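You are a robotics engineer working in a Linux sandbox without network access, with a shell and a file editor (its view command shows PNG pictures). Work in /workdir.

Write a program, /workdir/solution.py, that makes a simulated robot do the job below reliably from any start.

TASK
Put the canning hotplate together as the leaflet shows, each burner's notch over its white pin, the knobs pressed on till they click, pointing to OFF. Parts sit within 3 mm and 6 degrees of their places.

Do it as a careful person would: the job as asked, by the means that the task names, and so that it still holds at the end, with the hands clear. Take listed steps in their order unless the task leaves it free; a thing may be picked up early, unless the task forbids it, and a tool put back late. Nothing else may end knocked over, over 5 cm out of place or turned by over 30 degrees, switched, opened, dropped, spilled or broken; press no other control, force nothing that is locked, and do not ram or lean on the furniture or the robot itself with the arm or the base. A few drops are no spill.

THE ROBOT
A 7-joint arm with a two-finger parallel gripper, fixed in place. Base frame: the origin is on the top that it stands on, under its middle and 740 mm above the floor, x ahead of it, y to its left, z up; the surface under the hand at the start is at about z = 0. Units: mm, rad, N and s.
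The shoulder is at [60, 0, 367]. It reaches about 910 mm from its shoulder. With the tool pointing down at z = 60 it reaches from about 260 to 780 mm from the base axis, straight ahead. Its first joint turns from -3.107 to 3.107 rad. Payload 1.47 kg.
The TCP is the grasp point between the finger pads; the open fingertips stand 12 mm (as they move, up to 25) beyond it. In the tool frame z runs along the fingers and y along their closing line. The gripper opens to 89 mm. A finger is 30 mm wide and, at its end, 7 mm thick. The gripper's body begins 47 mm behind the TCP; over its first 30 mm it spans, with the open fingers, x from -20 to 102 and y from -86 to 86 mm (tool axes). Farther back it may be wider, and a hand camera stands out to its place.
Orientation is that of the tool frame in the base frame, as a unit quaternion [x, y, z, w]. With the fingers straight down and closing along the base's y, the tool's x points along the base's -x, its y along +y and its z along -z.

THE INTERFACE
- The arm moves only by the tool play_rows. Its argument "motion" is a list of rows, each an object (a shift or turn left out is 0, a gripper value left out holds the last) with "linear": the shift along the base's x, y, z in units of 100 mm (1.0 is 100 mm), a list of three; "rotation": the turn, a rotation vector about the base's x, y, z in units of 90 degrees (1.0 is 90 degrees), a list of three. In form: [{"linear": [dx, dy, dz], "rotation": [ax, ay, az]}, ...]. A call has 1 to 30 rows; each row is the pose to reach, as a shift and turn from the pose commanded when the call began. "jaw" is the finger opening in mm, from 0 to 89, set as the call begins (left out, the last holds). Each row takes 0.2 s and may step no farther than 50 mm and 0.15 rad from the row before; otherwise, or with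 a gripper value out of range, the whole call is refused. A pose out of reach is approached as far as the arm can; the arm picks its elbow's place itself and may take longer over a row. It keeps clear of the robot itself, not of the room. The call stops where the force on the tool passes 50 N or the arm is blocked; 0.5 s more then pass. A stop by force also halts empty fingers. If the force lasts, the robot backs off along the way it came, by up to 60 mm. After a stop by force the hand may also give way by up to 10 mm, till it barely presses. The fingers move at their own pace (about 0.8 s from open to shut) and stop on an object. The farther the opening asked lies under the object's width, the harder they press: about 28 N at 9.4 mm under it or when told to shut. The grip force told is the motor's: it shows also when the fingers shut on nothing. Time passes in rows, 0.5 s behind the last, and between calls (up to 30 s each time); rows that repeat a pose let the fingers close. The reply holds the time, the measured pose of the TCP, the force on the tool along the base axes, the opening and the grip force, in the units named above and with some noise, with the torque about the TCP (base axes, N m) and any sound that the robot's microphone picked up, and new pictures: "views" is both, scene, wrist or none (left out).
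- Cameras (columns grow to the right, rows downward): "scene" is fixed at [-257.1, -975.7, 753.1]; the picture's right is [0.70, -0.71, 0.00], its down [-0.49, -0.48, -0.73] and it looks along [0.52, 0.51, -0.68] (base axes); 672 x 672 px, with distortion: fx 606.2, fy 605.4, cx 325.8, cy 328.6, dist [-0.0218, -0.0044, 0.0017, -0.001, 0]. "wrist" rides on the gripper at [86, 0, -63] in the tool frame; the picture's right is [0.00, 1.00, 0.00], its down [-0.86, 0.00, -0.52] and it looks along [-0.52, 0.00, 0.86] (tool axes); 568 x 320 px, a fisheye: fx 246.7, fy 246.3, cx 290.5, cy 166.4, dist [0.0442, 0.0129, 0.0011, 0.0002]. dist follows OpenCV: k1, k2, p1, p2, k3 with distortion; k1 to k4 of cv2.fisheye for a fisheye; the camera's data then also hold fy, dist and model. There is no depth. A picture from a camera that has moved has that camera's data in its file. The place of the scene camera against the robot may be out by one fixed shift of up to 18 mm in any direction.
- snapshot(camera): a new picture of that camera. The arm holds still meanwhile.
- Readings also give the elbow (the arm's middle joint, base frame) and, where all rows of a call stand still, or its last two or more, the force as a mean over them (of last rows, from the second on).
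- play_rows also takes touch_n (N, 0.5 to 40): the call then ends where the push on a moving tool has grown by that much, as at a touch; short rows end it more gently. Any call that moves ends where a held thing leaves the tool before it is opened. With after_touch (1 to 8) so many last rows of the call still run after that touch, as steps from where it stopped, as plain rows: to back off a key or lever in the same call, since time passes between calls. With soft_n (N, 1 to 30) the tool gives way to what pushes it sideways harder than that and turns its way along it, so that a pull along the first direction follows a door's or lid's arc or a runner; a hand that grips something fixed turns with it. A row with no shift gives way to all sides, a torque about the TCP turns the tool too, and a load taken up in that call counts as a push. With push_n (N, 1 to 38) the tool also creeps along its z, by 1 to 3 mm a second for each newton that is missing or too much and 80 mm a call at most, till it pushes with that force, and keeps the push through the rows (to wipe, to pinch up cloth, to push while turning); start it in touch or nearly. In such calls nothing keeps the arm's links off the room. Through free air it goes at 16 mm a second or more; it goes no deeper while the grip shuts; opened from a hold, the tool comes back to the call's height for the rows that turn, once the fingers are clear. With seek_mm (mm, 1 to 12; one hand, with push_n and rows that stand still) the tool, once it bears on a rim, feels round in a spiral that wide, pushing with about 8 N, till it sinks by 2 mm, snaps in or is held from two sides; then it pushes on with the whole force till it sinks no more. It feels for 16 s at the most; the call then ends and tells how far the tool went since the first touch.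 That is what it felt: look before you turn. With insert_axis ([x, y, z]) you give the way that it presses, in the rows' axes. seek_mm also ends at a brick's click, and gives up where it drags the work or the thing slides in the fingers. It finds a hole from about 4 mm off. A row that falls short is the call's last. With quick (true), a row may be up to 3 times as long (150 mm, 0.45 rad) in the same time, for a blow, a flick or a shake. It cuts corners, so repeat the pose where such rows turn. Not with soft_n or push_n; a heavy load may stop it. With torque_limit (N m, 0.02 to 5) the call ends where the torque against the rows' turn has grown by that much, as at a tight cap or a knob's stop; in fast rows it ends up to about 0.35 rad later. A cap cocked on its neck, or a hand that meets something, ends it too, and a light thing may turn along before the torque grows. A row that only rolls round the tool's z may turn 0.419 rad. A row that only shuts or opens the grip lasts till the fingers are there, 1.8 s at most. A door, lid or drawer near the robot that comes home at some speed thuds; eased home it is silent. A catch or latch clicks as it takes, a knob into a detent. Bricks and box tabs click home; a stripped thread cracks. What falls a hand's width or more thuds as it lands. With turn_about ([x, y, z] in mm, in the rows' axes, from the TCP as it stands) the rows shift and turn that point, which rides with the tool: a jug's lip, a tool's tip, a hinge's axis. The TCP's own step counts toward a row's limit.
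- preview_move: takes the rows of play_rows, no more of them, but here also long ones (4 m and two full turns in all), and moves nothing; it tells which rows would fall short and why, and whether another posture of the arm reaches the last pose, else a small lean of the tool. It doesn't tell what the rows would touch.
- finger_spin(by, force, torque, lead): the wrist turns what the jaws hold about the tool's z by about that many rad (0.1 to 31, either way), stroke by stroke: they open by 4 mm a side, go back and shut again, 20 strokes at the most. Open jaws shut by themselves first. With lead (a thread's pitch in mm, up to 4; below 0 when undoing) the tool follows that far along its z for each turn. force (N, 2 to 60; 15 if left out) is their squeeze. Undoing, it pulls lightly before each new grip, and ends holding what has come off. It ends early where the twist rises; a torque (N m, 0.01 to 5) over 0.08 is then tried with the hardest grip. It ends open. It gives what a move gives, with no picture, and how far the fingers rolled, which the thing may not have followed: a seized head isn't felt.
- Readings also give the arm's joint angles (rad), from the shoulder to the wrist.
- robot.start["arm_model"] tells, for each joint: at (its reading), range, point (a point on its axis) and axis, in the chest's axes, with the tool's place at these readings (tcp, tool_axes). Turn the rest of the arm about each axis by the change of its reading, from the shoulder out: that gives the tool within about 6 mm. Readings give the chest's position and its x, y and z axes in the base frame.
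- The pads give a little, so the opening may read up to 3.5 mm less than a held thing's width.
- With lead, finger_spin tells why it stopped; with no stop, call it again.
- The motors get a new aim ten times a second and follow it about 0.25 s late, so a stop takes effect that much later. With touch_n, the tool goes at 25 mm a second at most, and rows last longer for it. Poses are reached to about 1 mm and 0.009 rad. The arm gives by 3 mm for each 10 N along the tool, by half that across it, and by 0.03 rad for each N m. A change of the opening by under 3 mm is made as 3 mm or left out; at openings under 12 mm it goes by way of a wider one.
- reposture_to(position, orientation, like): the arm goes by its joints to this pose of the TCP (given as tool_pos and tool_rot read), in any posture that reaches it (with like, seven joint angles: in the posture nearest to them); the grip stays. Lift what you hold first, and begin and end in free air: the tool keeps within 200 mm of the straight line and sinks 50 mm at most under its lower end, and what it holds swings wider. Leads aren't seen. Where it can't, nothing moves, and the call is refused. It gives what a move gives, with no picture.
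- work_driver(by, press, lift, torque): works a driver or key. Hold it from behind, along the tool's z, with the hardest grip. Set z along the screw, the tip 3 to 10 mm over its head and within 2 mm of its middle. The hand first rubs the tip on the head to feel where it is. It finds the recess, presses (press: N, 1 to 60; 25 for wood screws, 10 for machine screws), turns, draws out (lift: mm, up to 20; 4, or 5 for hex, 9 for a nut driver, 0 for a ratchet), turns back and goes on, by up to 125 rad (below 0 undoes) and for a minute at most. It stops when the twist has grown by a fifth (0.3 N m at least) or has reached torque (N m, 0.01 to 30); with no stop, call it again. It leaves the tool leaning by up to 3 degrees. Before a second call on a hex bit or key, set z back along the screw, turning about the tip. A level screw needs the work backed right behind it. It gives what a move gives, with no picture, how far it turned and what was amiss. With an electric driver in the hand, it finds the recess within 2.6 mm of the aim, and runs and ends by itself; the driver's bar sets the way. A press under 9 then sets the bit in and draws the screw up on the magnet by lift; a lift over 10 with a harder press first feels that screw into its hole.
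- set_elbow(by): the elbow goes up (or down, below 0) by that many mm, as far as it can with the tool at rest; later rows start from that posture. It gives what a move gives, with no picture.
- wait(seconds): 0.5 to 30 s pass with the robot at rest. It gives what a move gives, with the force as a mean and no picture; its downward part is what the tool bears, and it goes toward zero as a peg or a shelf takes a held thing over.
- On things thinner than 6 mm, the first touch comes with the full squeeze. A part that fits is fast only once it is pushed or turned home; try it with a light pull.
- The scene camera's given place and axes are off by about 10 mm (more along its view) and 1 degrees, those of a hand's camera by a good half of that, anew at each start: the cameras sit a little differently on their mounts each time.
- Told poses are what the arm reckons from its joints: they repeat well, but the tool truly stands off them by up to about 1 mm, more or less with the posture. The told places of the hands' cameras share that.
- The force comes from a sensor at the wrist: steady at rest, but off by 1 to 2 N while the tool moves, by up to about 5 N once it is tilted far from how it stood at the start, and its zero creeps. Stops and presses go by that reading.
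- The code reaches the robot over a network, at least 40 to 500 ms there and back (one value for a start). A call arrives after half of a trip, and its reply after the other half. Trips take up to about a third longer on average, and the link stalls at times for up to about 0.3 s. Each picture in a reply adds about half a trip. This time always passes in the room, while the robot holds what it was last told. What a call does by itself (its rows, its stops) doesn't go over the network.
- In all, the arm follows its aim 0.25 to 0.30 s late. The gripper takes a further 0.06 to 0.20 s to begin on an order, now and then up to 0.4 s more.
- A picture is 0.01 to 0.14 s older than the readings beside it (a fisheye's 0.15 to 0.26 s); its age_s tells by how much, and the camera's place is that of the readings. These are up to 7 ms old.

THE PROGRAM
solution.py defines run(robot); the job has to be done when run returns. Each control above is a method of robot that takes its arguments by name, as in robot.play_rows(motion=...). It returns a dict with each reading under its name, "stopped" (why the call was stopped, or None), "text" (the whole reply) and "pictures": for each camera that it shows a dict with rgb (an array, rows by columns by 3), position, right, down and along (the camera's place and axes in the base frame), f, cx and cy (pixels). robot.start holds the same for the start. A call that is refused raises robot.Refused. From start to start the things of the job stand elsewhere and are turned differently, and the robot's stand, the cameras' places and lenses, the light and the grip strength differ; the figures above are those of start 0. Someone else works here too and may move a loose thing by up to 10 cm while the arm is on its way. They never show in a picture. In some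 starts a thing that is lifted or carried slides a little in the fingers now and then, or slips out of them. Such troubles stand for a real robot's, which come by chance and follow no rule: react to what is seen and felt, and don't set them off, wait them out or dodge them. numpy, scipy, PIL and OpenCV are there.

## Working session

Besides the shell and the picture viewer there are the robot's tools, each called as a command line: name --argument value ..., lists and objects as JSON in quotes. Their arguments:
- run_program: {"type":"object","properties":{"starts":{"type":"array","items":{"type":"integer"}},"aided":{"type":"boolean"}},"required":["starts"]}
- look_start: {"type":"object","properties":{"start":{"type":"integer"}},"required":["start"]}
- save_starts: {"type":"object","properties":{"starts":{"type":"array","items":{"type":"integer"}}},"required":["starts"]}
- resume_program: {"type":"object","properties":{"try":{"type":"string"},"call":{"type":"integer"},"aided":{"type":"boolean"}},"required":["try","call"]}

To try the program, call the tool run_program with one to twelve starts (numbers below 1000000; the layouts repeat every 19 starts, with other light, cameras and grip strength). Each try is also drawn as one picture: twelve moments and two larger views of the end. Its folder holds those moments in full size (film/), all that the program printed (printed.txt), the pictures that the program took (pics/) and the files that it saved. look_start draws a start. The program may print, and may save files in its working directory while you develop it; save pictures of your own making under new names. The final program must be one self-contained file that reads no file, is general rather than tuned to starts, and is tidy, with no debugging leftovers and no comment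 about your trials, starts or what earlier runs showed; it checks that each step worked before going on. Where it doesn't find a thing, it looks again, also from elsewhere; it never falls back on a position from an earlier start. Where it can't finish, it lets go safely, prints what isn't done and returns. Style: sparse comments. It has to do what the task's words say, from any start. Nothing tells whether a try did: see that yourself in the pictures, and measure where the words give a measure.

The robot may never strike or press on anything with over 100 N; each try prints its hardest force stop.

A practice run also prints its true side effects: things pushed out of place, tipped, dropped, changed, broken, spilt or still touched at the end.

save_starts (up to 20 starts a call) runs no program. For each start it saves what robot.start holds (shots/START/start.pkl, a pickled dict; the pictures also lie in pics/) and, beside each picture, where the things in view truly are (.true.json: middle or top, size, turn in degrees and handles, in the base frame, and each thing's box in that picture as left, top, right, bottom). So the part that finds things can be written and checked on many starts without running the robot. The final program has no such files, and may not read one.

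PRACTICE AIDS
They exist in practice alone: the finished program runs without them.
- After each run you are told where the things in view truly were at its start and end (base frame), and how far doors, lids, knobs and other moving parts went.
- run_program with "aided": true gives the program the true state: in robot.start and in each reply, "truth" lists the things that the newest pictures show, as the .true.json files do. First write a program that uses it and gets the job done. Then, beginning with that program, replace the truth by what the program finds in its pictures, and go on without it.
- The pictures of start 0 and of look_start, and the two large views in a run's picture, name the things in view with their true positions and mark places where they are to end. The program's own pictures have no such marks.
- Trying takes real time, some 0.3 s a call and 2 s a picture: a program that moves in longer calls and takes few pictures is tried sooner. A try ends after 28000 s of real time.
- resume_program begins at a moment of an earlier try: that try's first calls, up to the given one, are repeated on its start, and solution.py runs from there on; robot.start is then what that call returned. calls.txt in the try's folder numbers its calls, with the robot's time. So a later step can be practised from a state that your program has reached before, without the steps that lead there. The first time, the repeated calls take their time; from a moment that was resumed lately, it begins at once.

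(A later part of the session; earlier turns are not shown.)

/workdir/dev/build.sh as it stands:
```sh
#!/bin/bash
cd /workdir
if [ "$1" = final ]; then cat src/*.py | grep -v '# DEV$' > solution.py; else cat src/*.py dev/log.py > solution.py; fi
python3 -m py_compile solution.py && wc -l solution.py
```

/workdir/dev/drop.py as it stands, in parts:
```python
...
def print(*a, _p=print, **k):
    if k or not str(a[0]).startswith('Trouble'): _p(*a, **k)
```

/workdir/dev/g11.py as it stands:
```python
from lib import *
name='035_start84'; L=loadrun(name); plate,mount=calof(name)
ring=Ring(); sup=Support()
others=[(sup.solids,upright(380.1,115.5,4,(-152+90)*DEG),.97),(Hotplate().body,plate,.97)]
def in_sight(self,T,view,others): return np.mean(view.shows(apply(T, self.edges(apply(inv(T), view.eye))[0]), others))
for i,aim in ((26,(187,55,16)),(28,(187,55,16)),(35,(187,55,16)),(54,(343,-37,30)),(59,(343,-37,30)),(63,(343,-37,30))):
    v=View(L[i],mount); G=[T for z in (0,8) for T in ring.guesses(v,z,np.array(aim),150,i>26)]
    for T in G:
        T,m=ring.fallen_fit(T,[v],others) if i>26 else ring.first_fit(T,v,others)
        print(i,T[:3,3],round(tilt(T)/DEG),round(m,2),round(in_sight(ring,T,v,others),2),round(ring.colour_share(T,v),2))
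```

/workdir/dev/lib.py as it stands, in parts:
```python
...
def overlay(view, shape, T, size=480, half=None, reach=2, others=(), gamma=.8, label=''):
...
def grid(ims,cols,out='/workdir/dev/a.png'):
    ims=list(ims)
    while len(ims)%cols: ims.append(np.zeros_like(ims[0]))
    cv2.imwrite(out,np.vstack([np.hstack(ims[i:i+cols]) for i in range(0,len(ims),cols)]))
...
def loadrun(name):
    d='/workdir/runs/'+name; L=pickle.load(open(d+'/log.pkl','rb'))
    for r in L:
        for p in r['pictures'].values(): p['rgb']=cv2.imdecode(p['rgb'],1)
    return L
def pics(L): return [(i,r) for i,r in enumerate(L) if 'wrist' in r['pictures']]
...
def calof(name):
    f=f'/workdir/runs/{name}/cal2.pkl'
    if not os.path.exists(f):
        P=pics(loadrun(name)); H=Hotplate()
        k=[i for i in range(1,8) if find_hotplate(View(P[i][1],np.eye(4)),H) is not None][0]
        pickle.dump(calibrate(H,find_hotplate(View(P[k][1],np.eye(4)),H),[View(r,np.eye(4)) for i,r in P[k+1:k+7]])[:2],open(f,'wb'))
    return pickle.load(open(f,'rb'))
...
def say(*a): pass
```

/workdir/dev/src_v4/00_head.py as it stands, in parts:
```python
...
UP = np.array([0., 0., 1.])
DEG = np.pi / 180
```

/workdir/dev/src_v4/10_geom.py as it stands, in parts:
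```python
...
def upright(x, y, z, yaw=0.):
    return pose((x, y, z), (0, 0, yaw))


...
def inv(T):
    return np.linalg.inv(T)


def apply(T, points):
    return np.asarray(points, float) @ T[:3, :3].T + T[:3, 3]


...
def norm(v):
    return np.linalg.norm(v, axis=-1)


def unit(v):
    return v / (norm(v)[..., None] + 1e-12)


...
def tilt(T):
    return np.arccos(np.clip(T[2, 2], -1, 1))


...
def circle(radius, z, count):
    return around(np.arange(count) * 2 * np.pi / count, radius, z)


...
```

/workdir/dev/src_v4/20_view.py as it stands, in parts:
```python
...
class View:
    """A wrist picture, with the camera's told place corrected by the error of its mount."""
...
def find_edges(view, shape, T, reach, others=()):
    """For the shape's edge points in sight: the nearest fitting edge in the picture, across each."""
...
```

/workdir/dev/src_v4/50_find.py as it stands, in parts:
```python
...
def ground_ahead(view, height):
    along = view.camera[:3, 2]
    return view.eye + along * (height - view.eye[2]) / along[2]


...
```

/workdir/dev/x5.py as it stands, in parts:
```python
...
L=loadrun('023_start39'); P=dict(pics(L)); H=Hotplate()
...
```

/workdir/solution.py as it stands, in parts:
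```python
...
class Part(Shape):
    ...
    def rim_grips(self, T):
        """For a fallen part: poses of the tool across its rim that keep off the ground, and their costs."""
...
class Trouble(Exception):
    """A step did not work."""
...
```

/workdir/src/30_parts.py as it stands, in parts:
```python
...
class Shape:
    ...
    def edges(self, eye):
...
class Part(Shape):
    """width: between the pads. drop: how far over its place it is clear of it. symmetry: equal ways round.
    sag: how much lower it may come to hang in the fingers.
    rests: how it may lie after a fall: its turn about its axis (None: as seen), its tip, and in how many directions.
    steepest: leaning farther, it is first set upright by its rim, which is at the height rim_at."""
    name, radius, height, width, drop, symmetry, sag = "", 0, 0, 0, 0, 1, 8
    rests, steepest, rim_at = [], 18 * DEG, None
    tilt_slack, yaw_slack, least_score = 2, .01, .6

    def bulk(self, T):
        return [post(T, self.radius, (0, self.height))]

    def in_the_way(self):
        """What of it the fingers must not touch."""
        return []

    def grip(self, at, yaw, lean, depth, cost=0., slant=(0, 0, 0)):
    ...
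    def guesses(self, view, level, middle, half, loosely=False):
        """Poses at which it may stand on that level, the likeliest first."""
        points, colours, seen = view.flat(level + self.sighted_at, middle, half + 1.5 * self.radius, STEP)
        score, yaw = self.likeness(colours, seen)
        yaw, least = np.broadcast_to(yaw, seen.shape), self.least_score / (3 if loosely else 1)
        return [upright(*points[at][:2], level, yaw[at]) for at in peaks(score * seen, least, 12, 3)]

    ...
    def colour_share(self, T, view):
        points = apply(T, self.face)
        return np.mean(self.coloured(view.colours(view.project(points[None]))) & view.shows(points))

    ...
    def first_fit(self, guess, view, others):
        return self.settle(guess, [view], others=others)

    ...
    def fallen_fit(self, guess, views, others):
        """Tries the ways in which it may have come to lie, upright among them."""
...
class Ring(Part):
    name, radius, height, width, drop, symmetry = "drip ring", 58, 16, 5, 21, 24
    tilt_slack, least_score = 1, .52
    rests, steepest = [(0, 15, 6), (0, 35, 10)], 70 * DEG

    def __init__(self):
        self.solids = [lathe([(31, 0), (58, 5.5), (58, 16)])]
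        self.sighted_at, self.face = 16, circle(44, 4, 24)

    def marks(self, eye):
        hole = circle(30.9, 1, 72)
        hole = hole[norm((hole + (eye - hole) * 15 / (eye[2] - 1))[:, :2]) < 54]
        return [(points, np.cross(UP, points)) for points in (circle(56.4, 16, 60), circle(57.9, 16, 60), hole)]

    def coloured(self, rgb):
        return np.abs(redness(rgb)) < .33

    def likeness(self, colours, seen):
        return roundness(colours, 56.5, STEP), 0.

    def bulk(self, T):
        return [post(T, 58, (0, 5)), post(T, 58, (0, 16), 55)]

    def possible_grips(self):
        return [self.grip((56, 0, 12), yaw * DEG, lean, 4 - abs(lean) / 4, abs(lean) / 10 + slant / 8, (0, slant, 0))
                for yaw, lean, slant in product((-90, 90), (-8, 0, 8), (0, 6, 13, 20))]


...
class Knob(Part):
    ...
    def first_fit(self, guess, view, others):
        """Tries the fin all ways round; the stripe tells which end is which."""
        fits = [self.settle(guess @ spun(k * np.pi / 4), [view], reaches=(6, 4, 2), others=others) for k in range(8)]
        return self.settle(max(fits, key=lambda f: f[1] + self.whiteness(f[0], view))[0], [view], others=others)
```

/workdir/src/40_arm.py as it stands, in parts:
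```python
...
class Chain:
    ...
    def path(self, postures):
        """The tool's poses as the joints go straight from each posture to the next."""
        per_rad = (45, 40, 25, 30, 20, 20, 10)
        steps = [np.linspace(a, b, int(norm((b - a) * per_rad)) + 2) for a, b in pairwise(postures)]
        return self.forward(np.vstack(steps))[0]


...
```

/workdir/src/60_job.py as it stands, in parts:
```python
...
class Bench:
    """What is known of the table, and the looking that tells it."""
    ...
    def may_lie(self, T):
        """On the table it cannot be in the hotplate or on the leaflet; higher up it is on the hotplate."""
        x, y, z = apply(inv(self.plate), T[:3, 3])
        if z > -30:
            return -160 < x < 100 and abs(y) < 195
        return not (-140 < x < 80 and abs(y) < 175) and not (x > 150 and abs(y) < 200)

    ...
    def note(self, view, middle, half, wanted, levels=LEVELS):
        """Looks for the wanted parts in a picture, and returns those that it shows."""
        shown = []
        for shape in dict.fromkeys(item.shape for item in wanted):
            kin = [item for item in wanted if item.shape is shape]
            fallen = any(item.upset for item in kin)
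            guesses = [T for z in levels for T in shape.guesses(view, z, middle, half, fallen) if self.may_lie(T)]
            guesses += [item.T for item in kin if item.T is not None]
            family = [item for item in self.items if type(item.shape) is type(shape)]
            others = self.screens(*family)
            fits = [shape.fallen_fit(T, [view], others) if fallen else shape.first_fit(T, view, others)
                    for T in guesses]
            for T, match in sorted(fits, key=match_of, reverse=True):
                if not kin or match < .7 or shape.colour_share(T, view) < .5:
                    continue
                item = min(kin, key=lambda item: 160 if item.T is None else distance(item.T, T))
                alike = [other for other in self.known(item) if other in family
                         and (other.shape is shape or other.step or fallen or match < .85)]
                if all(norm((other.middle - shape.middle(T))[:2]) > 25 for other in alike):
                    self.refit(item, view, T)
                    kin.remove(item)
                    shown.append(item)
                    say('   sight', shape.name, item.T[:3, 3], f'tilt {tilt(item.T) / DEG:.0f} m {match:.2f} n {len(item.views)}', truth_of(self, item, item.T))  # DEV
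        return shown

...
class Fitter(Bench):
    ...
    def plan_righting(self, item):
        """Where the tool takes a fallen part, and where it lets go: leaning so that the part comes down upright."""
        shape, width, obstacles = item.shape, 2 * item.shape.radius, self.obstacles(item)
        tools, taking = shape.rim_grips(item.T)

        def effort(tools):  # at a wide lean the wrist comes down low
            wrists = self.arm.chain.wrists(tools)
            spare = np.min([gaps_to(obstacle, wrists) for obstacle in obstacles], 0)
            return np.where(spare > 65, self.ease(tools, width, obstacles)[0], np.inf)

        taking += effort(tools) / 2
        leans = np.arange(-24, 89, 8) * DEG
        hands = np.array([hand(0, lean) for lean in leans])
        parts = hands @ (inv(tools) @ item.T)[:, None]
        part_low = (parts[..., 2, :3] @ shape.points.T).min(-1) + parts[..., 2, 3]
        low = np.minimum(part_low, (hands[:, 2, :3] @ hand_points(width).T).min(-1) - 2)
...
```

```bash
cd /workdir/dev; cat >> g11.py <<'E'
ims=[]
for i in (54,59,63):
    v=View(L[i],mount); G=[T for z in (0,8) for T in ring.guesses(v,z,np.array(aim),150,True)]
    T,m=max((ring.fallen_fit(T,[v],others) for T in G),key=match_of)
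    ims.append(overlay(v,ring,T,380,others=others,label=f'{i} {m:.2f}')); print(len(find_edges(v,ring,T,2,others)[0]),len(ring.edges(apply(inv(T),v.eye))[0]))
for i in (26,35):
    v=View(L[i],mount); T,m=ring.first_fit(upright(187,55,8),v,others); ims.append(overlay(v,ring,T,380,others=others,label=f'{i} {m:.2f}'))
grid(ims,3)
E
python3 g11.py | tail -3
```

```text
70 120
111 120
120 120
```

View /workdir/dev/a.png

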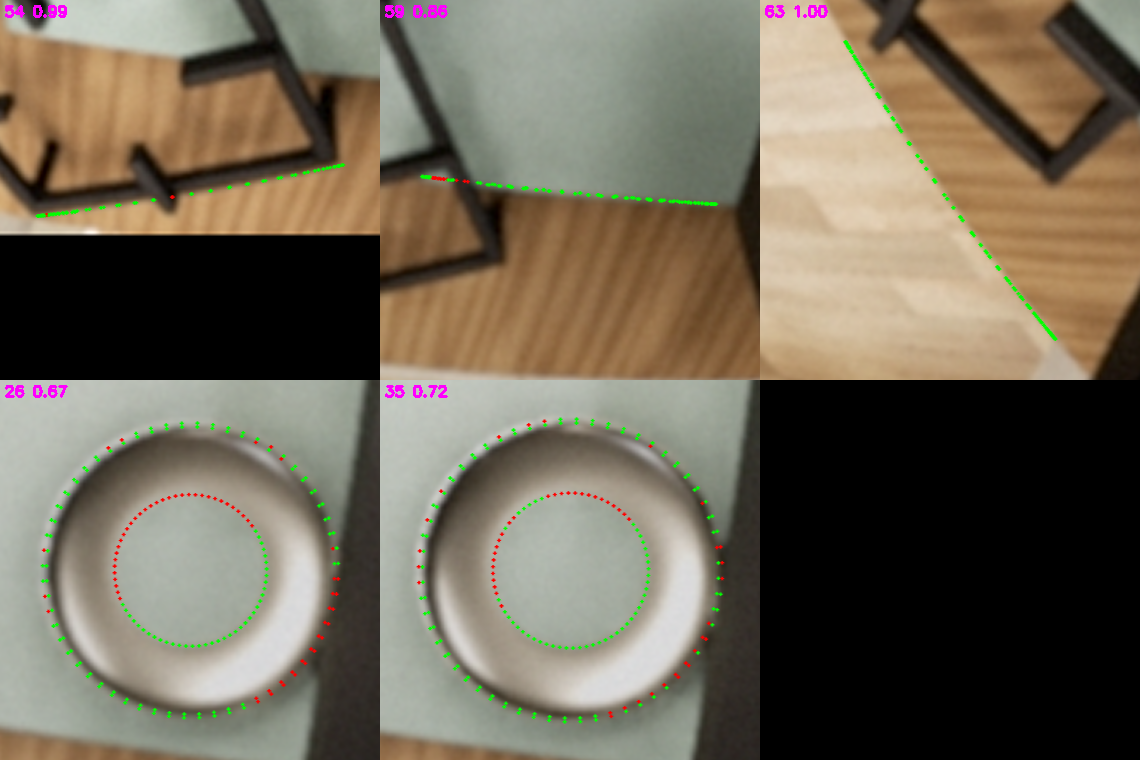

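```bash
cd /workdir; python3 - <<'E'
def sub(f,a,b,n=1):
    s=open(f).read(); assert s.count(a)==n,(f,a,s.count(a)); open(f,'w').write(s.replace(a,b))
J='src/60_job.py'; P='src/30_parts.py'
sub(P,'''        return [(points, np.cross(UP, points)) for points in (circle(56.4, 16, 60), circle(57.9, 16, 60), hole)]
''','''        points = np.vstack([circle(56.4, 16, 60), circle(57.9, 16, 60), hole])
        if unit(eye - UP * 16)[2] < .25:  # edge on, it would match any straight line
            points = points[:0]
        return [(points, np.cross(UP, points))]
''')
sub(P,'''    tilt_slack, yaw_slack, least_score = 2, .01, .6
''','''    tilt_slack, yaw_slack, least_score, least_match = 2, .01, .6, .7
''')
sub(P,'''    tilt_slack, least_score = 1, .52
''','''    tilt_slack, least_score, least_match = 1, .52, .6
''')
sub(J,'''if not kin or match < .7 or''','''if not kin or match < shape.least_match or''')
E
cd dev; python3 g11.py | head -40
cat > g12.py <<'E'
# ring phantoms and true matches over the pictures of many runs
from lib import *
import multiprocessing as mp
ring=Ring()
def job(name):
    L=loadrun(name); plate,mount=calof(name); out=[]
    for i,r in pics(L)[7:22]:
        v=View(r,mount); tr=[t for t in r.get('truth',[]) if 'drip ring' in t['name']]
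        mid=ground_ahead(v,0)
        for loose in (False,True):
            for T in [T for z in (0,8) for T in ring.guesses(v,z,mid,300,loose)]:
                T,m=ring.fallen_fit(T,[v],[]) if loose else ring.first_fit(T,v,[])
                d=min([norm(np.array(t['centre'])[:2]-T[:2,3]) for t in tr]+[999])
                if ring.colour_share(T,v)>=.5: out.append((name,i,loose,round(m,2),round(d),round(tilt(T)/DEG)))
    return out
names=sorted(n for n in os.listdir('/workdir/runs') if n[:3]=='032')
with mp.Pool(4) as p: R=sum(p.map(job,names),[])
for loose in (False,True):
    ph=sorted([r for r in R if r[2]==loose and r[4]>30],key=lambda r:-r[3]); print(loose,len(ph),ph[:8])
E
nproc; time timeout 550 python3 g12.py
```

```text
26 [186.67  53.09  -2.  ] 0 0.51 1.0 1.0
26 [186.44  55.34   7.34] 0 0.69 1.0 1.0
28 [188.49  53.69   7.12] 13 0.72 1.0 1.0
28 [364.94 127.54  30.16] 30 0.48 0.91 0.92
28 [286.96 201.57  24.08] 23 0.55 0.78 0.88
28 [187.92  54.02  13.48] 13 0.74 1.0 1.0
28 [282.75 196.47  37.1 ] 32 0.54 0.88 0.83
28 [355.67 -66.14  44.81] 38 0.48 0.99 1.0
35 [189.14  53.07   8.3 ] 19 0.61 1.0 1.0
35 [376.65  72.51   9.84] 18 0.37 0.76 1.0
35 [365.45 118.46  34.41] 38 0.52 0.96 0.96
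35 [186.21  55.52  10.2 ] 3 0.72 1.0 1.0
35 [380.13  93.85  40.8 ] 33 0.42 0.92 0.88
35 [348.93 103.93  21.37] 31 0.46 0.83 1.0
54 [344.58 -36.27  18.33] 11 0.86 1.0 1.0
54 [319.81 161.67  22.19] 40 0.58 0.51 0.83
54 [286.41  67.55  -1.44] 1 0.26 0.83 1.0
54 [344.52 -36.24  17.92] 11 0.83 1.0 1.0
54 [277.09  64.2   38.24] 35 0.3 0.7 0.75
54 [342.96 174.19  37.02] 44 0.47 0.39 0.46
59 [344.79 -37.82  22.65] 7 0.85 1.0 1.0
59 [315.42 174.08   7.77] 26 0.5 0.76 0.88
59 [365.64 102.79   8.24] 15 0.45 0.86 0.96
59 [344.73 -37.06  19.8 ] 8 0.81 1.0 1.0
59 [295.12  63.7   39.21] 58 0.22 1.0 0.83
59 [374.66  62.78  36.73] 32 0.48 0.87 1.0
63 [342.76 -35.91  13.79] 9 0.79 1.0 1.0
63 [299.55 166.07  12.36] 3 0.58 0.54 0.75
63 [395.57 122.55  28.3 ] 33 0.33 0.88 0.67
63 [344.1  -36.22  16.92] 10 0.8 1.0 1.0
63 [306.11 168.82  23.88] 16 0.55 0.7 0.79
63 [ 337.52 -249.12   10.27] 10 0.5 0.07 1.0
192 192
192 192
192 192
2
False 155 [('032_start56', 35, False, np.float64(0.77), 84, 2), ('032_start58', 65, False, np.float64(0.76), 51, 2), ('032_start57', 47, False, np.float64(0.75), 88, 1), ('032_start61', 15, False, np.float64(0.74), 31, 1), ('032_start56', 35, False, np.float64(0.73), 87, 1), ('032_start57', 45, False, np.float64(0.71), 87, 3), ('032_start58', 38, False, np.float64(0.71), 87, 1), ('032_start60', 39, False, np.float64(0.71), 90, 1)]
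True 663 [('032_start60', 18, True, np.float64(0.84), 473, 25), ('032_start56', 35, True, np.float64(0.8), 86, 2), ('032_start58', 17, True, np.float64(0.79), 499, 3), ('032_start57', 45, True, np.float64(0.78), 86, 5), ('032_start62', 16, True, np.float64(0.78), 514, 2), ('032_start56', 35, True, np.float64(0.77), 85, 2), ('032_start57', 45, True, np.float64(0.77), 87, 5), ('032_start58', 36, True, np.float64(0.77), 88, 4)]
real	3m0.582s
user	5m49.682s
sys	0m4.501s
```

```bash
cd /workdir/dev; cat > g13.py <<'E'
from lib import *
ring=Ring(); ims=[]
for name,i in (('032_start60',18),('032_start58',17),('032_start62',16),('032_start61',15),('032_start56',35),('032_start58',65)):
    L=loadrun(name); plate,mount=calof(name); r=L[i]; v=View(r,mount); tr=[t for t in r.get('truth',[]) if 'drip ring' in t['name']]
    F=[ring.fallen_fit(T,[v],[]) for z in (0,8) for T in ring.guesses(v,z,ground_ahead(v,0),300,True)]
    F=[(T,m) for T,m in F if min([norm(np.array(t['centre'])[:2]-T[:2,3]) for t in tr]+[999])>30 and ring.colour_share(T,v)>=.5]
    T,m=max(F,key=match_of); print(name,i,T[:3,3],m,len(find_edges(v,ring,T,2)[0]))
    ims.append(overlay(v,ring,T,380,half=90,label=f'{name} {i} {m:.2f}'))
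grid(ims,3)
E
python3 g13.py
```

```text
032_start60 18 [ 606.   -558.3    10.41] 0.8421052631578947 95
032_start58 17 [ 572.01 -261.79   -0.91] 0.788235294117647 170
032_start62 16 [ 579.96 -275.87   -1.67] 0.7764705882352941 170
032_start61 15 [558.06  -7.22  18.38] 0.5779816513761468 109
032_start56 35 [ 328.44 -170.43    2.64] 0.796875 192
032_start58 65 [ 268.85 -281.63    2.6 ] 0.6413043478260869 92
```

View /workdir/dev/a.png

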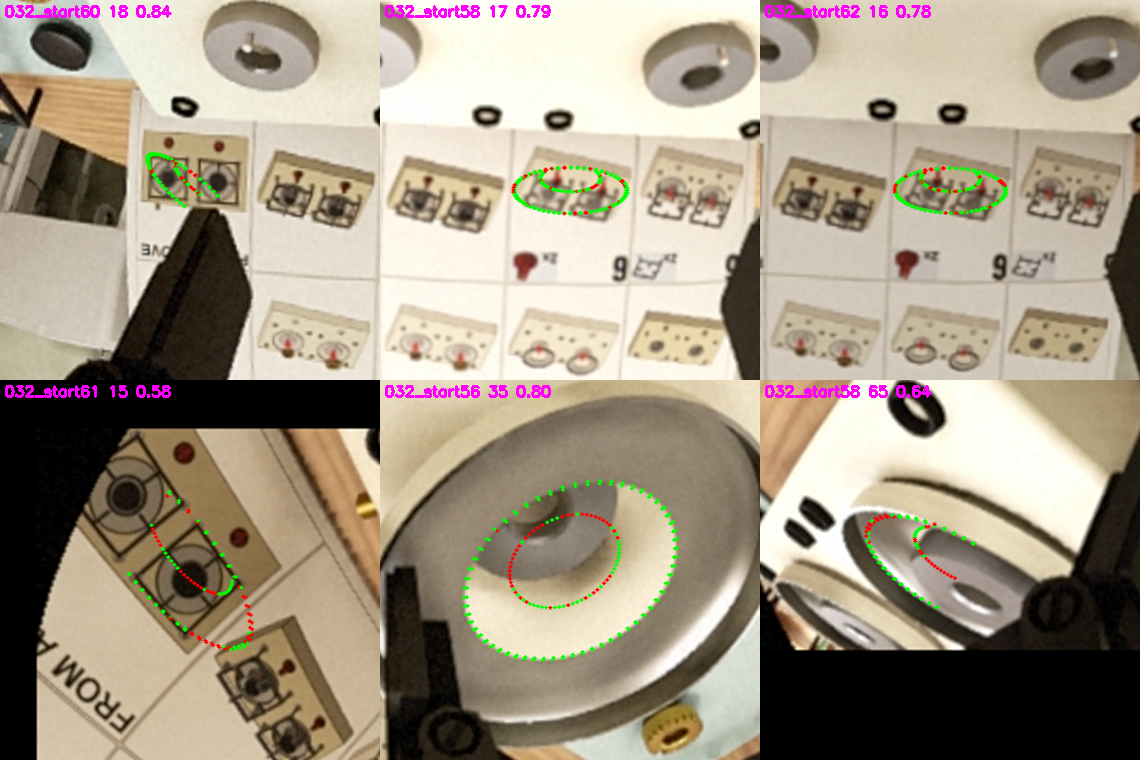

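```bash
cd /workdir; sed -i 's/not (x > 150 and abs(y) < 200)/not (x > 150 and abs(y) < 235)/' src/60_job.py; cd dev; cat > g12.py <<'E'
from lib import *
import multiprocessing as mp, re, types
ring=Ring()
def job(name):
    L=loadrun(name); out=[]
    try: plate,mount=calof(name)
    except Exception: return []
    S=open(f'/workdir/runs/{name}/say.txt').read(); calls=list(dict.fromkeys(int(x) for x in re.findall(r'\[(\d+) t\d+\]    sight',S)))[:3]
    for i in calls:
        r=L[i]; v=View(r,mount); tr=[t for t in r.get('truth',[]) if 'drip ring' in t['name']]
        for T in [T for z in (0,8) for T in ring.guesses(v,z,ground_ahead(v,0),330) if Bench.may_lie(types.SimpleNamespace(plate=plate),T)]:
            T,m=ring.first_fit(T,v,[])
            d=min([norm(np.array(t['centre'])[:2]-T[:2,3]) for t in tr]+[999])
            if ring.colour_share(T,v)>=.5: out.append((name,i,float(round(m,2)),round(d)))
    return out
names=sorted(n for n in os.listdir('/workdir/runs') if n[:3] in('030','031','032','033','034') and os.path.exists(f'/workdir/runs/{n}/say.txt'))
with mp.Pool(2) as p: R=sum(p.map(job,names),[])
print(len(names)); ph=sorted([r for r in R if r[3]>30],key=lambda r:-r[2]); print(len(ph),ph[:8])
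best={}
for r in R:
    if r[3]<=30: best[r[:2]]=max(best.get(r[:2],0),r[2])
print(sorted(best.values())[:12],len(best))
E
time timeout 570 python3 g12.py
```

```text
31
0 []
[0.69, 0.72, 0.74, 0.75, 0.76, 0.76, 0.77, 0.78, 0.78, 0.78, 0.79, 0.79] 90
real	0m36.080s
user	1m4.643s
sys	0m3.295s
```

```bash
cd /workdir; python3 - <<'E'
def sub(f,a,b,n=1):
    s=open(f).read(); assert s.count(a)==n,(f,a,s.count(a)); open(f,'w').write(s.replace(a,b))
J='src/60_job.py'
sub(J,'''        tools, taking = shape.rim_grips(item.T)

''','''        tools, taking = shape.rim_grips(item.T)
        if not len(tools):
            raise Trouble(f"there is no way to grip the {shape.name}")

''')
E
dev/build.sh final; awk 'length>120{print FILENAME": "FNR": "length}' solution.py; grep -n "#" solution.py | cut -c1-150; grep -nE "open\(|pickle|truth|say\(" solution.py; cp solution.py dev/final_v1.py
```

```text
1514 solution.py
17:# ---------------------------------------------------------------- poses
107:# ---------------------------------------------------------------- pictures
234:    light = colours ** 2.2  # the lens blurs in linear light
276:        def residuals(x):  # x[6] is the blur that makes a thing look larger or smaller
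317:# ---------------------------------------------------------------- room to move
382:# ---------------------------------------------------------------- the things
384:STEP = 1.5  # mm to a cell of a picture laid out flat
386:Grip = namedtuple("Grip", "entry held cost")  # the tool in the part's frame, before and after the fingers shut
548:        if unit(eye - UP * 16)[2] < .25:  # edge on, it would match any straight line
739:# ---------------------------------------------------------------- the arm
741:FOLDED = 3.1  # the elbow's joint is not bent farther than this
839:        self.clicks, self.balked = 0, []  # the clicks heard so far, and poses that could not be got to
924:# ---------------------------------------------------------------- finding things in pictures
988:# ---------------------------------------------------------------- looking round
990:LEVELS = (0, 8)  # on the table or on a board
991:Step = namedtuple("Step", "shape side place")  # the place is given in the hotplate's frame
1185:# ---------------------------------------------------------------- the job
1187:STANDOFF = 40  # the hand comes and goes along its fingers, from this far off
1193:    load = width = None  # the part in the hand, and its width between the pads
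1194:    held = taken_at = None  # the tool in that part's frame, and where it took the part
1231:        def effort(tools):  # at a wide lean the wrist comes down low
1243:        on_edge = 12 + np.abs(tips - 86) / 4 + drops / 2  # a disc can be stood on its edge, and then be taken anew
```

run_program --starts '[92,93,94,95,96,97,98,99,100,101]'

```text
start 92: the program ran to its end; ended at 542 s after 228 calls; force stops 0; side effects: none; picture: runs/036_start92/film.png
truly, at the start (base frame, mm): canning hotplate middle [270.0, -330.0, 40.0], turned -90.0 degrees; drip ring middle [187.0, 55.0, 16.0], turned -90.0 degrees; large burner head middle [276.0, -562.0, 19.0], turned 25.0 degrees; large burner cap middle [408.0, -21.0, 16.0], turned -103.0 degrees; pan support middle [412.0, 118.0, 28.0], turned 161.0 degrees; drip ring middle [207.0, -716.0, 16.0], turned 0.0 degrees; small burner head middle [260.0, -65.0, 19.0], turned 149.0 degrees; small burner cap middle [359.0, -586.0, 16.0], turned 26.0 degrees; pan support middle [390.0, -743.0, 28.0], turned -141.0 degrees; canning hotplate knob middle [180.0, -80.0, 21.0], turned -50.0 degrees; canning hotplate knob middle [180.0, -580.0, 21.0], turned -130.0 degrees
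truly, at the end (base frame, mm): canning hotplate middle [270.0, -330.0, 40.0], turned -90.0 degrees; drip ring middle [290.0, -245.0, 66.0], turned -164.0 degrees; large burner head middle [290.0, -244.0, 71.0], turned -89.0 degrees; large burner cap middle [289.0, -245.0, 84.0], turned -149.0 degrees; pan support middle [290.0, -244.0, 82.0], turned 90.0 degrees; drip ring middle [290.0, -416.0, 66.0], turned 15.0 degrees; small burner head middle [291.0, -416.0, 71.0], turned -90.0 degrees; small burner cap middle [291.0, -416.0, 84.0], turned 26.0 degrees; pan support middle [290.0, -416.0, 82.0], turned -90.0 degrees; canning hotplate knob middle [179.0, -244.0, 73.0], turned -90.0 degrees; canning hotplate knob middle [179.0, -416.0, 73.0], turned -90.0 degrees; canning hotplate leaflet middle [530.0, -344.0, 133.0], turned -90.0 degrees; burner board middle [275.0, 5.0, 4.0], turned -90.0 degrees

start 93: the program ran to its end; ended at 455 s after 225 calls; force stops 0; side effects: none; picture: runs/036_start93/film.png
truly, at the start (base frame, mm): canning hotplate middle [270.0, -330.0, 40.0], turned -90.0 degrees; drip ring middle [187.0, 55.0, 16.0], turned -90.0 degrees; large burner head middle [257.0, -577.0, 19.0], turned 168.0 degrees; large burner cap middle [367.0, -36.0, 16.0], turned -29.0 degrees; pan support middle [430.0, 95.0, 28.0], turned 0.0 degrees; drip ring middle [167.0, -744.0, 16.0], turned 92.0 degrees; small burner head middle [267.0, -69.0, 19.0], turned 58.0 degrees; small burner cap middle [346.0, -568.0, 16.0], turned 171.0 degrees; pan support middle [347.0, -766.0, 28.0], turned -11.0 degrees; canning hotplate knob middle [180.0, -80.0, 21.0], turned -50.0 degrees; canning hotplate knob middle [32.0, -581.0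, 13.0], turned -9.0 degrees; second burner board middle [275.0, -665.0, 4.0], turned -90.0 degrees
truly, at the end (base frame, mm): canning hotplate middle [270.0, -330.0, 40.0], turned -90.0 degrees; drip ring middle [290.0, -243.0, 66.0], turned -163.0 degrees; large burner head middle [290.0, -244.0, 71.0], turned -89.0 degrees; large burner cap middle [290.0, -245.0, 84.0], turned -75.0 degrees; pan support middle [290.0, -244.0, 82.0], turned -90.0 degrees; drip ring middle [290.0, -416.0, 66.0], turned 107.0 degrees; small burner head middle [290.0, -416.0, 71.0], turned -90.0 degrees; small burner cap middle [291.0, -416.0, 84.0], turned 172.0 degrees; pan support middle [290.0, -417.0, 82.0], turned -90.0 degrees; canning hotplate knob middle [179.0, -244.0, 73.0], turned -91.0 degrees; canning hotplate knob middle [179.0, -416.0, 73.0], turned -90.0 degrees; canning hotplate leaflet middle [530.0, -330.0, 133.0], turned -90.0 degrees; burner board middle [275.0, 5.0, 4.0], turned -90.0 degrees

start 94: the program ran to its end; ended at 575 s after 279 calls; force stops 0; side effects: none; picture: runs/036_start94/film.png
truly, at the start (base frame, mm): canning hotplate middle [288.0, -337.0, 40.0], turned -92.0 degrees; drip ring middle [187.0, 55.0, 16.0], turned -90.0 degrees; large burner head middle [285.0, -580.0, 19.0], turned -125.0 degrees; large burner cap middle [380.0, -80.0, 16.0], turned -90.0 degrees; pan support middle [372.0, 141.0, 28.0], turned -16.0 degrees; drip ring middle [166.0, -761.0, 16.0], turned 179.0 degrees; small burner head middle [353.0, 5.0, 19.0], turned 121.0 degrees; small burner cap middle [380.0, -580.0, 16.0], turned -90.0 degrees; pan support middle [357.0, -764.0, 28.0], turned -22.0 degrees; canning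 hotplate knob middle [180.0, -80.0, 21.0], turned -50.0 degrees; canning hotplate knob middle [126.0, -568.0, 21.0], turned -12.0 degrees
truly, at the end (base frame, mm): canning hotplate middle [288.0, -337.0, 40.0], turned -92.0 degrees; drip ring middle [310.0, -252.0, 66.0], turned -143.0 degrees; large burner head middle [310.0, -251.0, 71.0], turned -89.0 degrees; large burner cap middle [310.0, -252.0, 84.0], turned -122.0 degrees; pan support middle [310.0, -251.0, 82.0], turned -92.0 degrees; drip ring middle [305.0, -424.0, 66.0], turned -151.0 degrees; small burner cap middle [305.0, -423.0, 84.0], turned -94.0 degrees; pan support middle [305.0, -423.0, 82.0], turned -1.0 degrees; canning hotplate knob middle [199.0, -249.0, 73.0], turned -92.0 degrees; canning hotplate knob middle [194.0, -420.0, 73.0], turned -92.0 degrees; canning hotplate leaflet middle [533.0, -324.0, 133.0], turned -90.0 degrees; burner board middle [275.0, 5.0, 4.0], turned -90.0 degrees; second burner board middle [275.0, -665.0, 4.0], turned -90.0 degrees
Trouble: the drip ring has moved
Trouble: the drip ring was not gripped
Trouble: the knob has slid too far in the fingers

start 95: the program ran to its end; ended at 452 s after 235 calls; force stops 0; side effects: none; picture: runs/036_start95/film.png
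truly, at the start (base frame, mm): canning hotplate middle [270.0, -330.0, 40.0], turned -90.0 degrees; drip ring middle [187.0, 55.0, 16.0], turned -90.0 degrees; large burner head middle [285.0, -580.0, 19.0], turned -125.0 degrees; large burner cap middle [380.0, -80.0, 16.0], turned -90.0 degrees; pan support middle [357.0, 66.0, 28.0], turned 8.0 degrees; drip ring middle [103.0, -696.0, 14.0], turned -112.0 degrees; small burner head middle [285.0, -80.0, 19.0], turned -55.0 degrees; small burner cap middle [373.0, -574.0, 16.0], turned -105.0 degrees; pan support middle [391.0, -737.0, 28.0], turned 136.0 degrees; canning hotplate knob middle [180.0, -80.0, 21.0], turned -50.0 degrees; canning hotplate knob middle [91.0, -576.0, 13.0], turned 93.0 degrees; canning hotplate leaflet middle [530.0, -330.0, 133.0], turned -90.0 degrees; burner board middle [275.0, 5.0, 4.0], turned -90.0 degrees; yellow napkin middle [541.0, 122.0, 21.0], its own corners [[591.0, 221.0, 6.0], [539.0, 141.0, 1.0], [532.0, 23.0, 1.0], [547.0, 140.0, 64.0]], 17% lying open
truly, at the end (base frame, mm): canning hotplate middle [270.0, -330.0, 40.0], turned -90.0 degrees; drip ring middle [290.0, -244.0, 66.0], turned -165.0 degrees; large burner head middle [290.0, -244.0, 71.0], turned -90.0 degrees; large burner cap middle [290.0, -244.0, 84.0], turned -136.0 degrees; pan support middle [290.0, -244.0, 82.0], turned -90.0 degrees; drip ring middle [291.0, -416.0, 66.0], turned -81.0 degrees; small burner head middle [290.0, -416.0, 71.0], turned -90.0 degrees; small burner cap middle [291.0, -416.0, 84.0], turned -104.0 degrees; pan support middle [290.0, -416.0, 82.0], turned -180.0 degrees; canning hotplate knob middle [179.0, -244.0, 73.0], turned -91.0 degrees; canning hotplate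 knob middle [179.0, -416.0, 73.0], turned -90.0 degrees; canning hotplate leaflet middle [530.0, -330.0, 133.0], turned -90.0 degrees; burner board middle [275.0, 5.0, 4.0], turned -90.0 degrees

start 96: the program ran to its end; ended at 460 s after 236 calls; force stops 0; side effects: none; picture: runs/036_start96/film.png
truly, at the start (base frame, mm): canning hotplate middle [270.0, -330.0, 40.0], turned -90.0 degrees; drip ring middle [187.0, 55.0, 16.0], turned -90.0 degrees; large burner head middle [285.0, -580.0, 19.0], turned -125.0 degrees; large burner cap middle [380.0, -80.0, 16.0], turned -90.0 degrees; pan support middle [397.0, 98.0, 28.0], turned -3.0 degrees; drip ring middle [162.0, -759.0, 16.0], turned -69.0 degrees; small burner head middle [291.0, -22.0, 19.0], turned 31.0 degrees; small burner cap middle [383.0, -593.0, 16.0], turned 11.0 degrees; pan support middle [348.0, -713.0, 32.0], turned -90.0 degrees; canning hotplate knob middle [180.0, -80.0, 21.0], turned -50.0 degrees; canning hotplate knob middle [117.0, -587.0, 19.0], turned 14.0 degrees
truly, at the end (base frame, mm): canning hotplate middle [270.0, -330.0, 40.0], turned -90.0 degrees; drip ring middle [290.0, -245.0, 66.0], turned -163.0 degrees; large burner head middle [290.0, -245.0, 71.0], turned -91.0 degrees; large burner cap middle [289.0, -245.0, 84.0], turned -136.0 degrees; pan support middle [290.0, -244.0, 82.0], turned -90.0 degrees; drip ring middle [290.0, -417.0, 66.0], turned -54.0 degrees; small burner head middle [290.0, -416.0, 71.0], turned -89.0 degrees; small burner cap middle [290.0, -416.0, 84.0], turned 11.0 degrees; pan support middle [290.0, -417.0, 82.0], turned -90.0 degrees; canning hotplate knob middle [179.0, -244.0, 73.0], turned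 -91.0 degrees; canning hotplate knob middle [179.0, -416.0, 73.0], turned -89.0 degrees; canning hotplate leaflet middle [530.0, -330.0, 133.0], turned -90.0 degrees; burner board middle [275.0, 5.0, 4.0], turned -90.0 degrees

start 97: the program ran to its end; ended at 542 s after 255 calls; force stops 0; side effects: none; picture: runs/036_start97/film.png
truly, at the start (base frame, mm): canning hotplate middle [286.0, -334.0, 40.0], turned -92.0 degrees; drip ring middle [187.0, 55.0, 16.0], turned -90.0 degrees; large burner head middle [285.0, -580.0, 19.0], turned -125.0 degrees; large burner cap middle [380.0, -80.0, 16.0], turned -90.0 degrees; pan support middle [436.0, 89.0, 28.0], turned -146.0 degrees; drip ring middle [159.0, -761.0, 16.0], turned 27.0 degrees; small burner head middle [287.0, -104.0, 19.0], turned 36.0 degrees; small burner cap middle [380.0, -580.0, 16.0], turned -90.0 degrees; pan support middle [348.0, -713.0, 32.0], turned -90.0 degrees; canning hotplate knob middle [180.0, -80.0, 21.0], turned -50.0 degrees; canning hotplate knob middle [138.0, -562.0, 21.0], turned 4.0 degrees; canning hotplate leaflet middle [530.0, -330.0, 133.0], turned -90.0 degrees
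truly, at the end (base frame, mm): canning hotplate middle [286.0, -335.0, 40.0], turned -92.0 degrees; drip ring middle [309.0, -248.0, 66.0], turned -138.0 degrees; large burner head middle [308.0, -249.0, 71.0], turned -92.0 degrees; large burner cap middle [308.0, -250.0, 84.0], turned -123.0 degrees; pan support middle [309.0, -250.0, 82.0], turned 179.0 degrees; drip ring middle [303.0, -421.0, 66.0], turned 55.0 degrees; small burner head middle [304.0, -421.0, 71.0], turned -91.0 degrees; small burner cap middle [303.0, -421.0, 84.0], turned -92.0 degrees; pan support middle [303.0, -422.0, 82.0], turned -92.0 degrees; canning hotplate knob middle [197.0, -246.0, 73.0], turned -93.0 degrees; canning hotplate knob middle [193.0, -418.0, 73.0], turned -92.0 degrees; canning hotplate leaflet middle [530.0, -330.0, 133.0], turned -90.0 degrees; burner board middle [275.0, 5.0, 4.0], turned -90.0 degrees
Trouble: the drip ring has moved

start 98: the program ran to its end; ended at 531 s after 226 calls; force stops 0; side effects: none; picture: runs/036_start98/film.png
truly, at the start (base frame, mm): canning hotplate middle [283.0, -337.0, 40.0], turned -88.0 degrees; drip ring middle [187.0, 55.0, 16.0], turned -90.0 degrees; large burner head middle [285.0, -580.0, 19.0], turned -125.0 degrees; large burner cap middle [380.0, -80.0, 16.0], turned -90.0 degrees; pan support middle [371.0, 93.0, 28.0], turned 56.0 degrees; drip ring middle [183.0, -770.0, 16.0], turned -62.0 degrees; small burner head middle [282.0, -100.0, 19.0], turned -139.0 degrees; small burner cap middle [372.0, -598.0, 16.0], turned -144.0 degrees; pan support middle [383.0, -726.0, 28.0], turned -102.0 degrees; canning hotplate knob middle [180.0, -80.0, 21.0], turned -50.0 degrees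; canning hotplate knob middle [175.0, -588.0, 21.0], turned 17.0 degrees
truly, at the end (base frame, mm): canning hotplate middle [283.0, -337.0, 40.0], turned -88.0 degrees; drip ring middle [301.0, -251.0, 66.0], turned -163.0 degrees; large burner head middle [301.0, -251.0, 71.0], turned -89.0 degrees; large burner cap middle [301.0, -250.0, 84.0], turned -119.0 degrees; pan support middle [301.0, -251.0, 82.0], turned 2.0 degrees; drip ring middle [307.0, -423.0, 66.0], turned -47.0 degrees; small burner head middle [306.0, -423.0, 71.0], turned -86.0 degrees; small burner cap middle [305.0, -422.0, 84.0], turned -143.0 degrees; pan support middle [306.0, -423.0, 82.0], turned -178.0 degrees; canning hotplate knob middle [190.0, -254.0, 73.0], turned -90.0 degrees; canning hotplate knob middle [195.0, -426.0, 73.0], turned -88.0 degrees; canning hotplate leaflet middle [534.0, -358.0, 133.0], turned -89.0 degrees; burner board middle [275.0, 5.0, 4.0], turned -90.0 degrees; second burner board middle [275.0, -665.0, 4.0], turned -90.0 degrees

start 99: the program ran to its end; ended at 489 s after 258 calls; force stops 0; side effects: none; picture: runs/036_start99/film.png
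truly, at the start (base frame, mm): canning hotplate middle [320.0, 120.0, 40.0], turned -90.0 degrees; drip ring middle [237.0, 505.0, 16.0], turned -90.0 degrees; large burner head middle [349.0, -133.0, 19.0], turned 167.0 degrees; large burner cap middle [424.0, 387.0, 16.0], turned 131.0 degrees; pan support middle [460.0, 567.0, 28.0], turned 175.0 degrees; drip ring middle [189.0, -281.0, 16.0], turned -30.0 degrees; small burner head middle [337.0, 425.0, 19.0], turned -180.0 degrees; small burner cap middle [451.0, -138.0, 16.0], turned -125.0 degrees; pan support middle [460.0, -284.0, 28.0], turned 49.0 degrees; canning hotplate knob middle [230.0, 370.0, 21.0], turned -50.0 degrees; canning hotplate knob middle [244.0, -118.0, 21.0], turned -110.0 degrees; canning hotplate leaflet middle [580.0, 120.0, 133.0], turned -90.0 degrees; second burner board middle [325.0, -215.0, 4.0], turned -90.0 degrees
truly, at the end (base frame, mm): canning hotplate middle [320.0, 120.0, 40.0], turned -90.0 degrees; drip ring middle [341.0, 206.0, 66.0], turned -121.0 degrees; large burner head middle [340.0, 206.0, 71.0], turned -90.0 degrees; large burner cap middle [341.0, 206.0, 84.0], turned 116.0 degrees; pan support middle [340.0, 206.0, 82.0], turned -180.0 degrees; drip ring middle [341.0, 35.0, 66.0], turned 42.0 degrees; small burner head middle [341.0, 34.0, 71.0], turned -90.0 degrees; small burner cap middle [341.0, 34.0, 84.0], turned -95.0 degrees; pan support middle [340.0, 34.0, 82.0], turned 90.0 degrees; canning hotplate knob middle [229.0, 206.0, 73.0], turned -90.0 degrees; canning hotplate knob middle [229.0, 34.0, 73.0], turned -90.0 degrees; canning hotplate leaflet middle [580.0, 120.0, 133.0], turned -90.0 degrees; second burner board middle [325.0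, -215.0, 4.0], turned -90.0 degrees; burner board middle [325.0, 455.0, 4.0], turned -90.0 degrees
Trouble: the knob has slid too far in the fingers

start 100: the program ran to its end; ended at 425 s after 229 calls; force stops 0; side effects: none; picture: runs/036_start100/film.png
truly, at the start (base frame, mm): canning hotplate middle [270.0, -330.0, 40.0], turned -90.0 degrees; drip ring middle [187.0, 55.0, 16.0], turned -90.0 degrees; large burner head middle [285.0, -580.0, 19.0], turned -125.0 degrees; large burner cap middle [380.0, -80.0, 16.0], turned -90.0 degrees; pan support middle [408.0, 50.0, 28.0], turned -101.0 degrees; drip ring middle [184.0, -769.0, 16.0], turned 169.0 degrees; small burner head middle [288.0, -30.0, 19.0], turned -85.0 degrees; small burner cap middle [380.0, -580.0, 16.0], turned -90.0 degrees; pan support middle [348.0, -713.0, 32.0], turned -90.0 degrees; canning hotplate knob middle [180.0, -80.0, 21.0], turned -50.0 degrees; canning hotplate knob middle [178.0, -602.0, 21.0], turned -109.0 degrees; canning hotplate leaflet middle [538.0, -340.0, 133.0], turned -90.0 degrees; burner board middle [275.0, 5.0, 4.0], turned -90.0 degrees
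truly, at the end (base frame, mm): canning hotplate middle [270.0, -330.0, 40.0], turned -90.0 degrees; drip ring middle [290.0, -244.0, 66.0], turned -164.0 degrees; large burner head middle [290.0, -245.0, 71.0], turned -89.0 degrees; large burner cap middle [291.0, -245.0, 84.0], turned -135.0 degrees; pan support middle [290.0, -244.0, 82.0], turned 180.0 degrees; drip ring middle [290.0, -417.0, 66.0], turned -177.0 degrees; small burner head middle [290.0, -416.0, 71.0], turned -88.0 degrees; small burner cap middle [290.0, -416.0, 84.0], turned -91.0 degrees; pan support middle [290.0, -417.0, 82.0], turned -90.0 degrees; canning hotplate knob middle [179.0, -244.0, 73.0], turned -90.0 degrees; canning hotplate knob middle [179.0, -416.0, 73.0], turned -90.0 degrees; canning hotplate leaflet middle [538.0, -340.0, 133.0], turned -90.0 degrees; burner board middle [275.0, 5.0, 4.0], turned -90.0 degrees

start 101: the program ran to its end; ended at 432 s after 219 calls; force stops 0; side effects: none; picture: runs/036_start101/film.png
truly, at the start (base frame, mm): canning hotplate middle [284.0, -341.0, 40.0], turned -89.0 degrees; drip ring middle [187.0, 55.0, 16.0], turned -90.0 degrees; large burner head middle [285.0, -580.0, 19.0], turned -125.0 degrees; large burner cap middle [380.0, -80.0, 16.0], turned -90.0 degrees; pan support middle [385.0, 110.0, 28.0], turned -24.0 degrees; drip ring middle [165.0, -748.0, 16.0], turned -180.0 degrees; small burner head middle [257.0, -99.0, 19.0], turned 9.0 degrees; small burner cap middle [380.0, -580.0, 16.0], turned -90.0 degrees; pan support middle [348.0, -713.0, 32.0], turned -90.0 degrees; canning hotplate knob middle [180.0, -80.0, 21.0], turned -50.0 degrees; canning hotplate knob middle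 [198.0, -592.0, 21.0], turned 71.0 degrees; canning hotplate leaflet middle [530.0, -330.0, 133.0], turned -90.0 degrees; second burner board middle [275.0, -665.0, 4.0], turned -90.0 degrees
truly, at the end (base frame, mm): canning hotplate middle [284.0, -341.0, 40.0], turned -89.0 degrees; drip ring middle [303.0, -255.0, 66.0], turned -165.0 degrees; large burner head middle [303.0, -255.0, 71.0], turned -89.0 degrees; large burner cap middle [302.0, -255.0, 84.0], turned -120.0 degrees; pan support middle [303.0, -255.0, 82.0], turned -89.0 degrees; drip ring middle [305.0, -427.0, 66.0], turned -165.0 degrees; small burner head middle [305.0, -426.0, 71.0], turned -89.0 degrees; small burner cap middle [305.0, -426.0, 84.0], turned -90.0 degrees; pan support middle [305.0, -427.0, 82.0], turned -89.0 degrees; canning hotplate knob middle [191.0, -256.0, 73.0], turned -90.0 degrees; canning hotplate knob middle [194.0, -428.0, 73.0], turned -89.0 degrees; canning hotplate leaflet middle [530.0, -330.0, 133.0], turned -90.0 degrees; burner board middle [275.0, 5.0, 4.0], turned -90.0 degrees; second burner board middle [275.0, -665.0, 4.0], turned -90.0 degrees
```

```bash
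cd /workdir; ls runs/036_start94 runs/036_start94/film | head -30; head -c 600 runs/036_start94/calls.txt; echo; grep -c . runs/036_start94/calls.txt; grep -il "snap" runs/036_start94/*.txt
cat > dev/chk.py <<'E'
import numpy as np
# hotplate (x,y,yaw); per side: ring, head(+yaw), cap, support(+yaw), knob(+yaw), as reported at the end
D={92:((270,-330,-90),[(290,-245),(290,-244,-89),(289,-245),(290,-244,90),(179,-244,-90)],[(290,-416),(291,-416,-90),(291,-416),(290,-416,-90),(179,-416,-90)]),
93:((270,-330,-90),[(290,-243),(290,-244,-89),(290,-245),(290,-244,-90),(179,-244,-91)],[(290,-416),(290,-416,-90),(291,-416),(290,-417,-90),(179,-416,-90)]),
94:((288,-337,-92),[(310,-252),(310,-251,-89),(310,-252),(310,-251,-92),(199,-249,-92)],[(305,-424),None,(305,-423),(305,-423,-1),(194,-420,-92)]),
95:((270,-330,-90),[(290,-244),(290,-244,-90),(290,-244),(290,-244,-90),(179,-244,-91)],[(291,-416),(290,-416,-90),(291,-416),(290,-416,-180),(179,-416,-90)]),
96:((270,-330,-90),[(290,-245),(290,-245,-91),(289,-245),(290,-244,-90),(179,-244,-91)],[(290,-417),(290,-416,-89),(290,-416),(290,-417,-90),(179,-416,-89)]),
97:((286,-335,-92),[(309,-248),(308,-249,-92),(308,-250),(309,-250,179),(197,-246,-93)],[(303,-421),(304,-421,-91),(303,-421),(303,-422,-92),(193,-418,-92)]),
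98:((283,-337,-88),[(301,-251),(301,-251,-89),(301,-250),(301,-251,2),(190,-254,-90)],[(307,-423),(306,-423,-86),(305,-422),(306,-423,-178),(195,-426,-88)]),
99:((320,120,-90),[(341,206),(340,206,-90),(341,206),(340,206,-180),(229,206,-90)],[(341,35),(341,34,-90),(341,34),(340,34,90),(229,34,-90)]),
100:((270,-330,-90),[(290,-244),(290,-245,-89),(291,-245),(290,-244,180),(179,-244,-90)],[(290,-417),(290,-416,-88),(290,-416),(290,-417,-90),(179,-416,-90)]),
101:((284,-341,-89),[(303,-255),(303,-255,-89),(302,-255),(303,-255,-89),(191,-256,-90)],[(305,-427),(305,-426,-89),(305,-426),(305,-427,-89),(194,-428,-89)])}
for n,((x,y,a),*sides) in D.items():
    e=[];t=[]
    for s,parts in zip((86,-86),sides):
        for k,p in enumerate(parts):
            if p is None: continue
            w=complex(x,y)+complex(20 if k<4 else -91,s)*np.exp(1j*np.radians(a+90)); e.append(abs(complex(*p[:2])-w))
            if len(p)>2: per=90 if k==3 else 360; t.append(abs((p[2]-a+per/2)%per-per/2))
    print(n,'worst mm %.1f'%max(e),'worst deg',max(t))
E
python3 dev/chk.py
```

```text
runs/036_start94:
calls.txt
film
film.png
pics
printed.txt
solution.py

runs/036_start94/film:
00_0s.png
01_25s.png
02_58s.png
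03_87s.png
04_117s.png
05_150s.png
06_191s.png
07_240s.png
08_298s.png
09_393s.png
10_485s.png
11_575s.png
1 1.1 s play_rows
2 2.3 s reposture_to
3 5.0 s reposture_to
4 6.0 s play_rows
5 7.8 s reposture_to
6 8.7 s play_rows
7 12.5 s reposture_to
8 13.4 s play_rows
9 16.2 s reposture_to
10 17.1 s play_rows
11 18.9 s reposture_to
12 20.6 s reposture_to
13 21.6 s play_rows
14 25.1 s reposture_to
15 26.0 s play_rows
16 28.7 s reposture_to
17 29.7 s play_rows
18 32.4 s reposture_to
19 35.3 s reposture_to
20 37.0 s play_rows
21 43.4 s reposture_to
22 46.1 s reposture_to
23 47.0 s play_rows
24 52.2 s reposture_to
25 53.1 s play_rows
26 56.2 s play_rows
27 58.4 s reposture_to
28 59.4 s play_rows
29 61.9 s 
279
92 worst mm 1.4 worst deg 1.0
93 worst mm 1.0 worst deg 1.0
94 worst mm 1.5 worst deg 3.0
95 worst mm 1.0 worst deg 1.0
96 worst mm 1.4 worst deg 1.0
97 worst mm 1.8 worst deg 1.0
98 worst mm 1.3 worst deg 2.0
99 worst mm 1.4 worst deg 0.0
100 worst mm 1.4 worst deg 2.0
101 worst mm 0.8 worst deg 1.0
```

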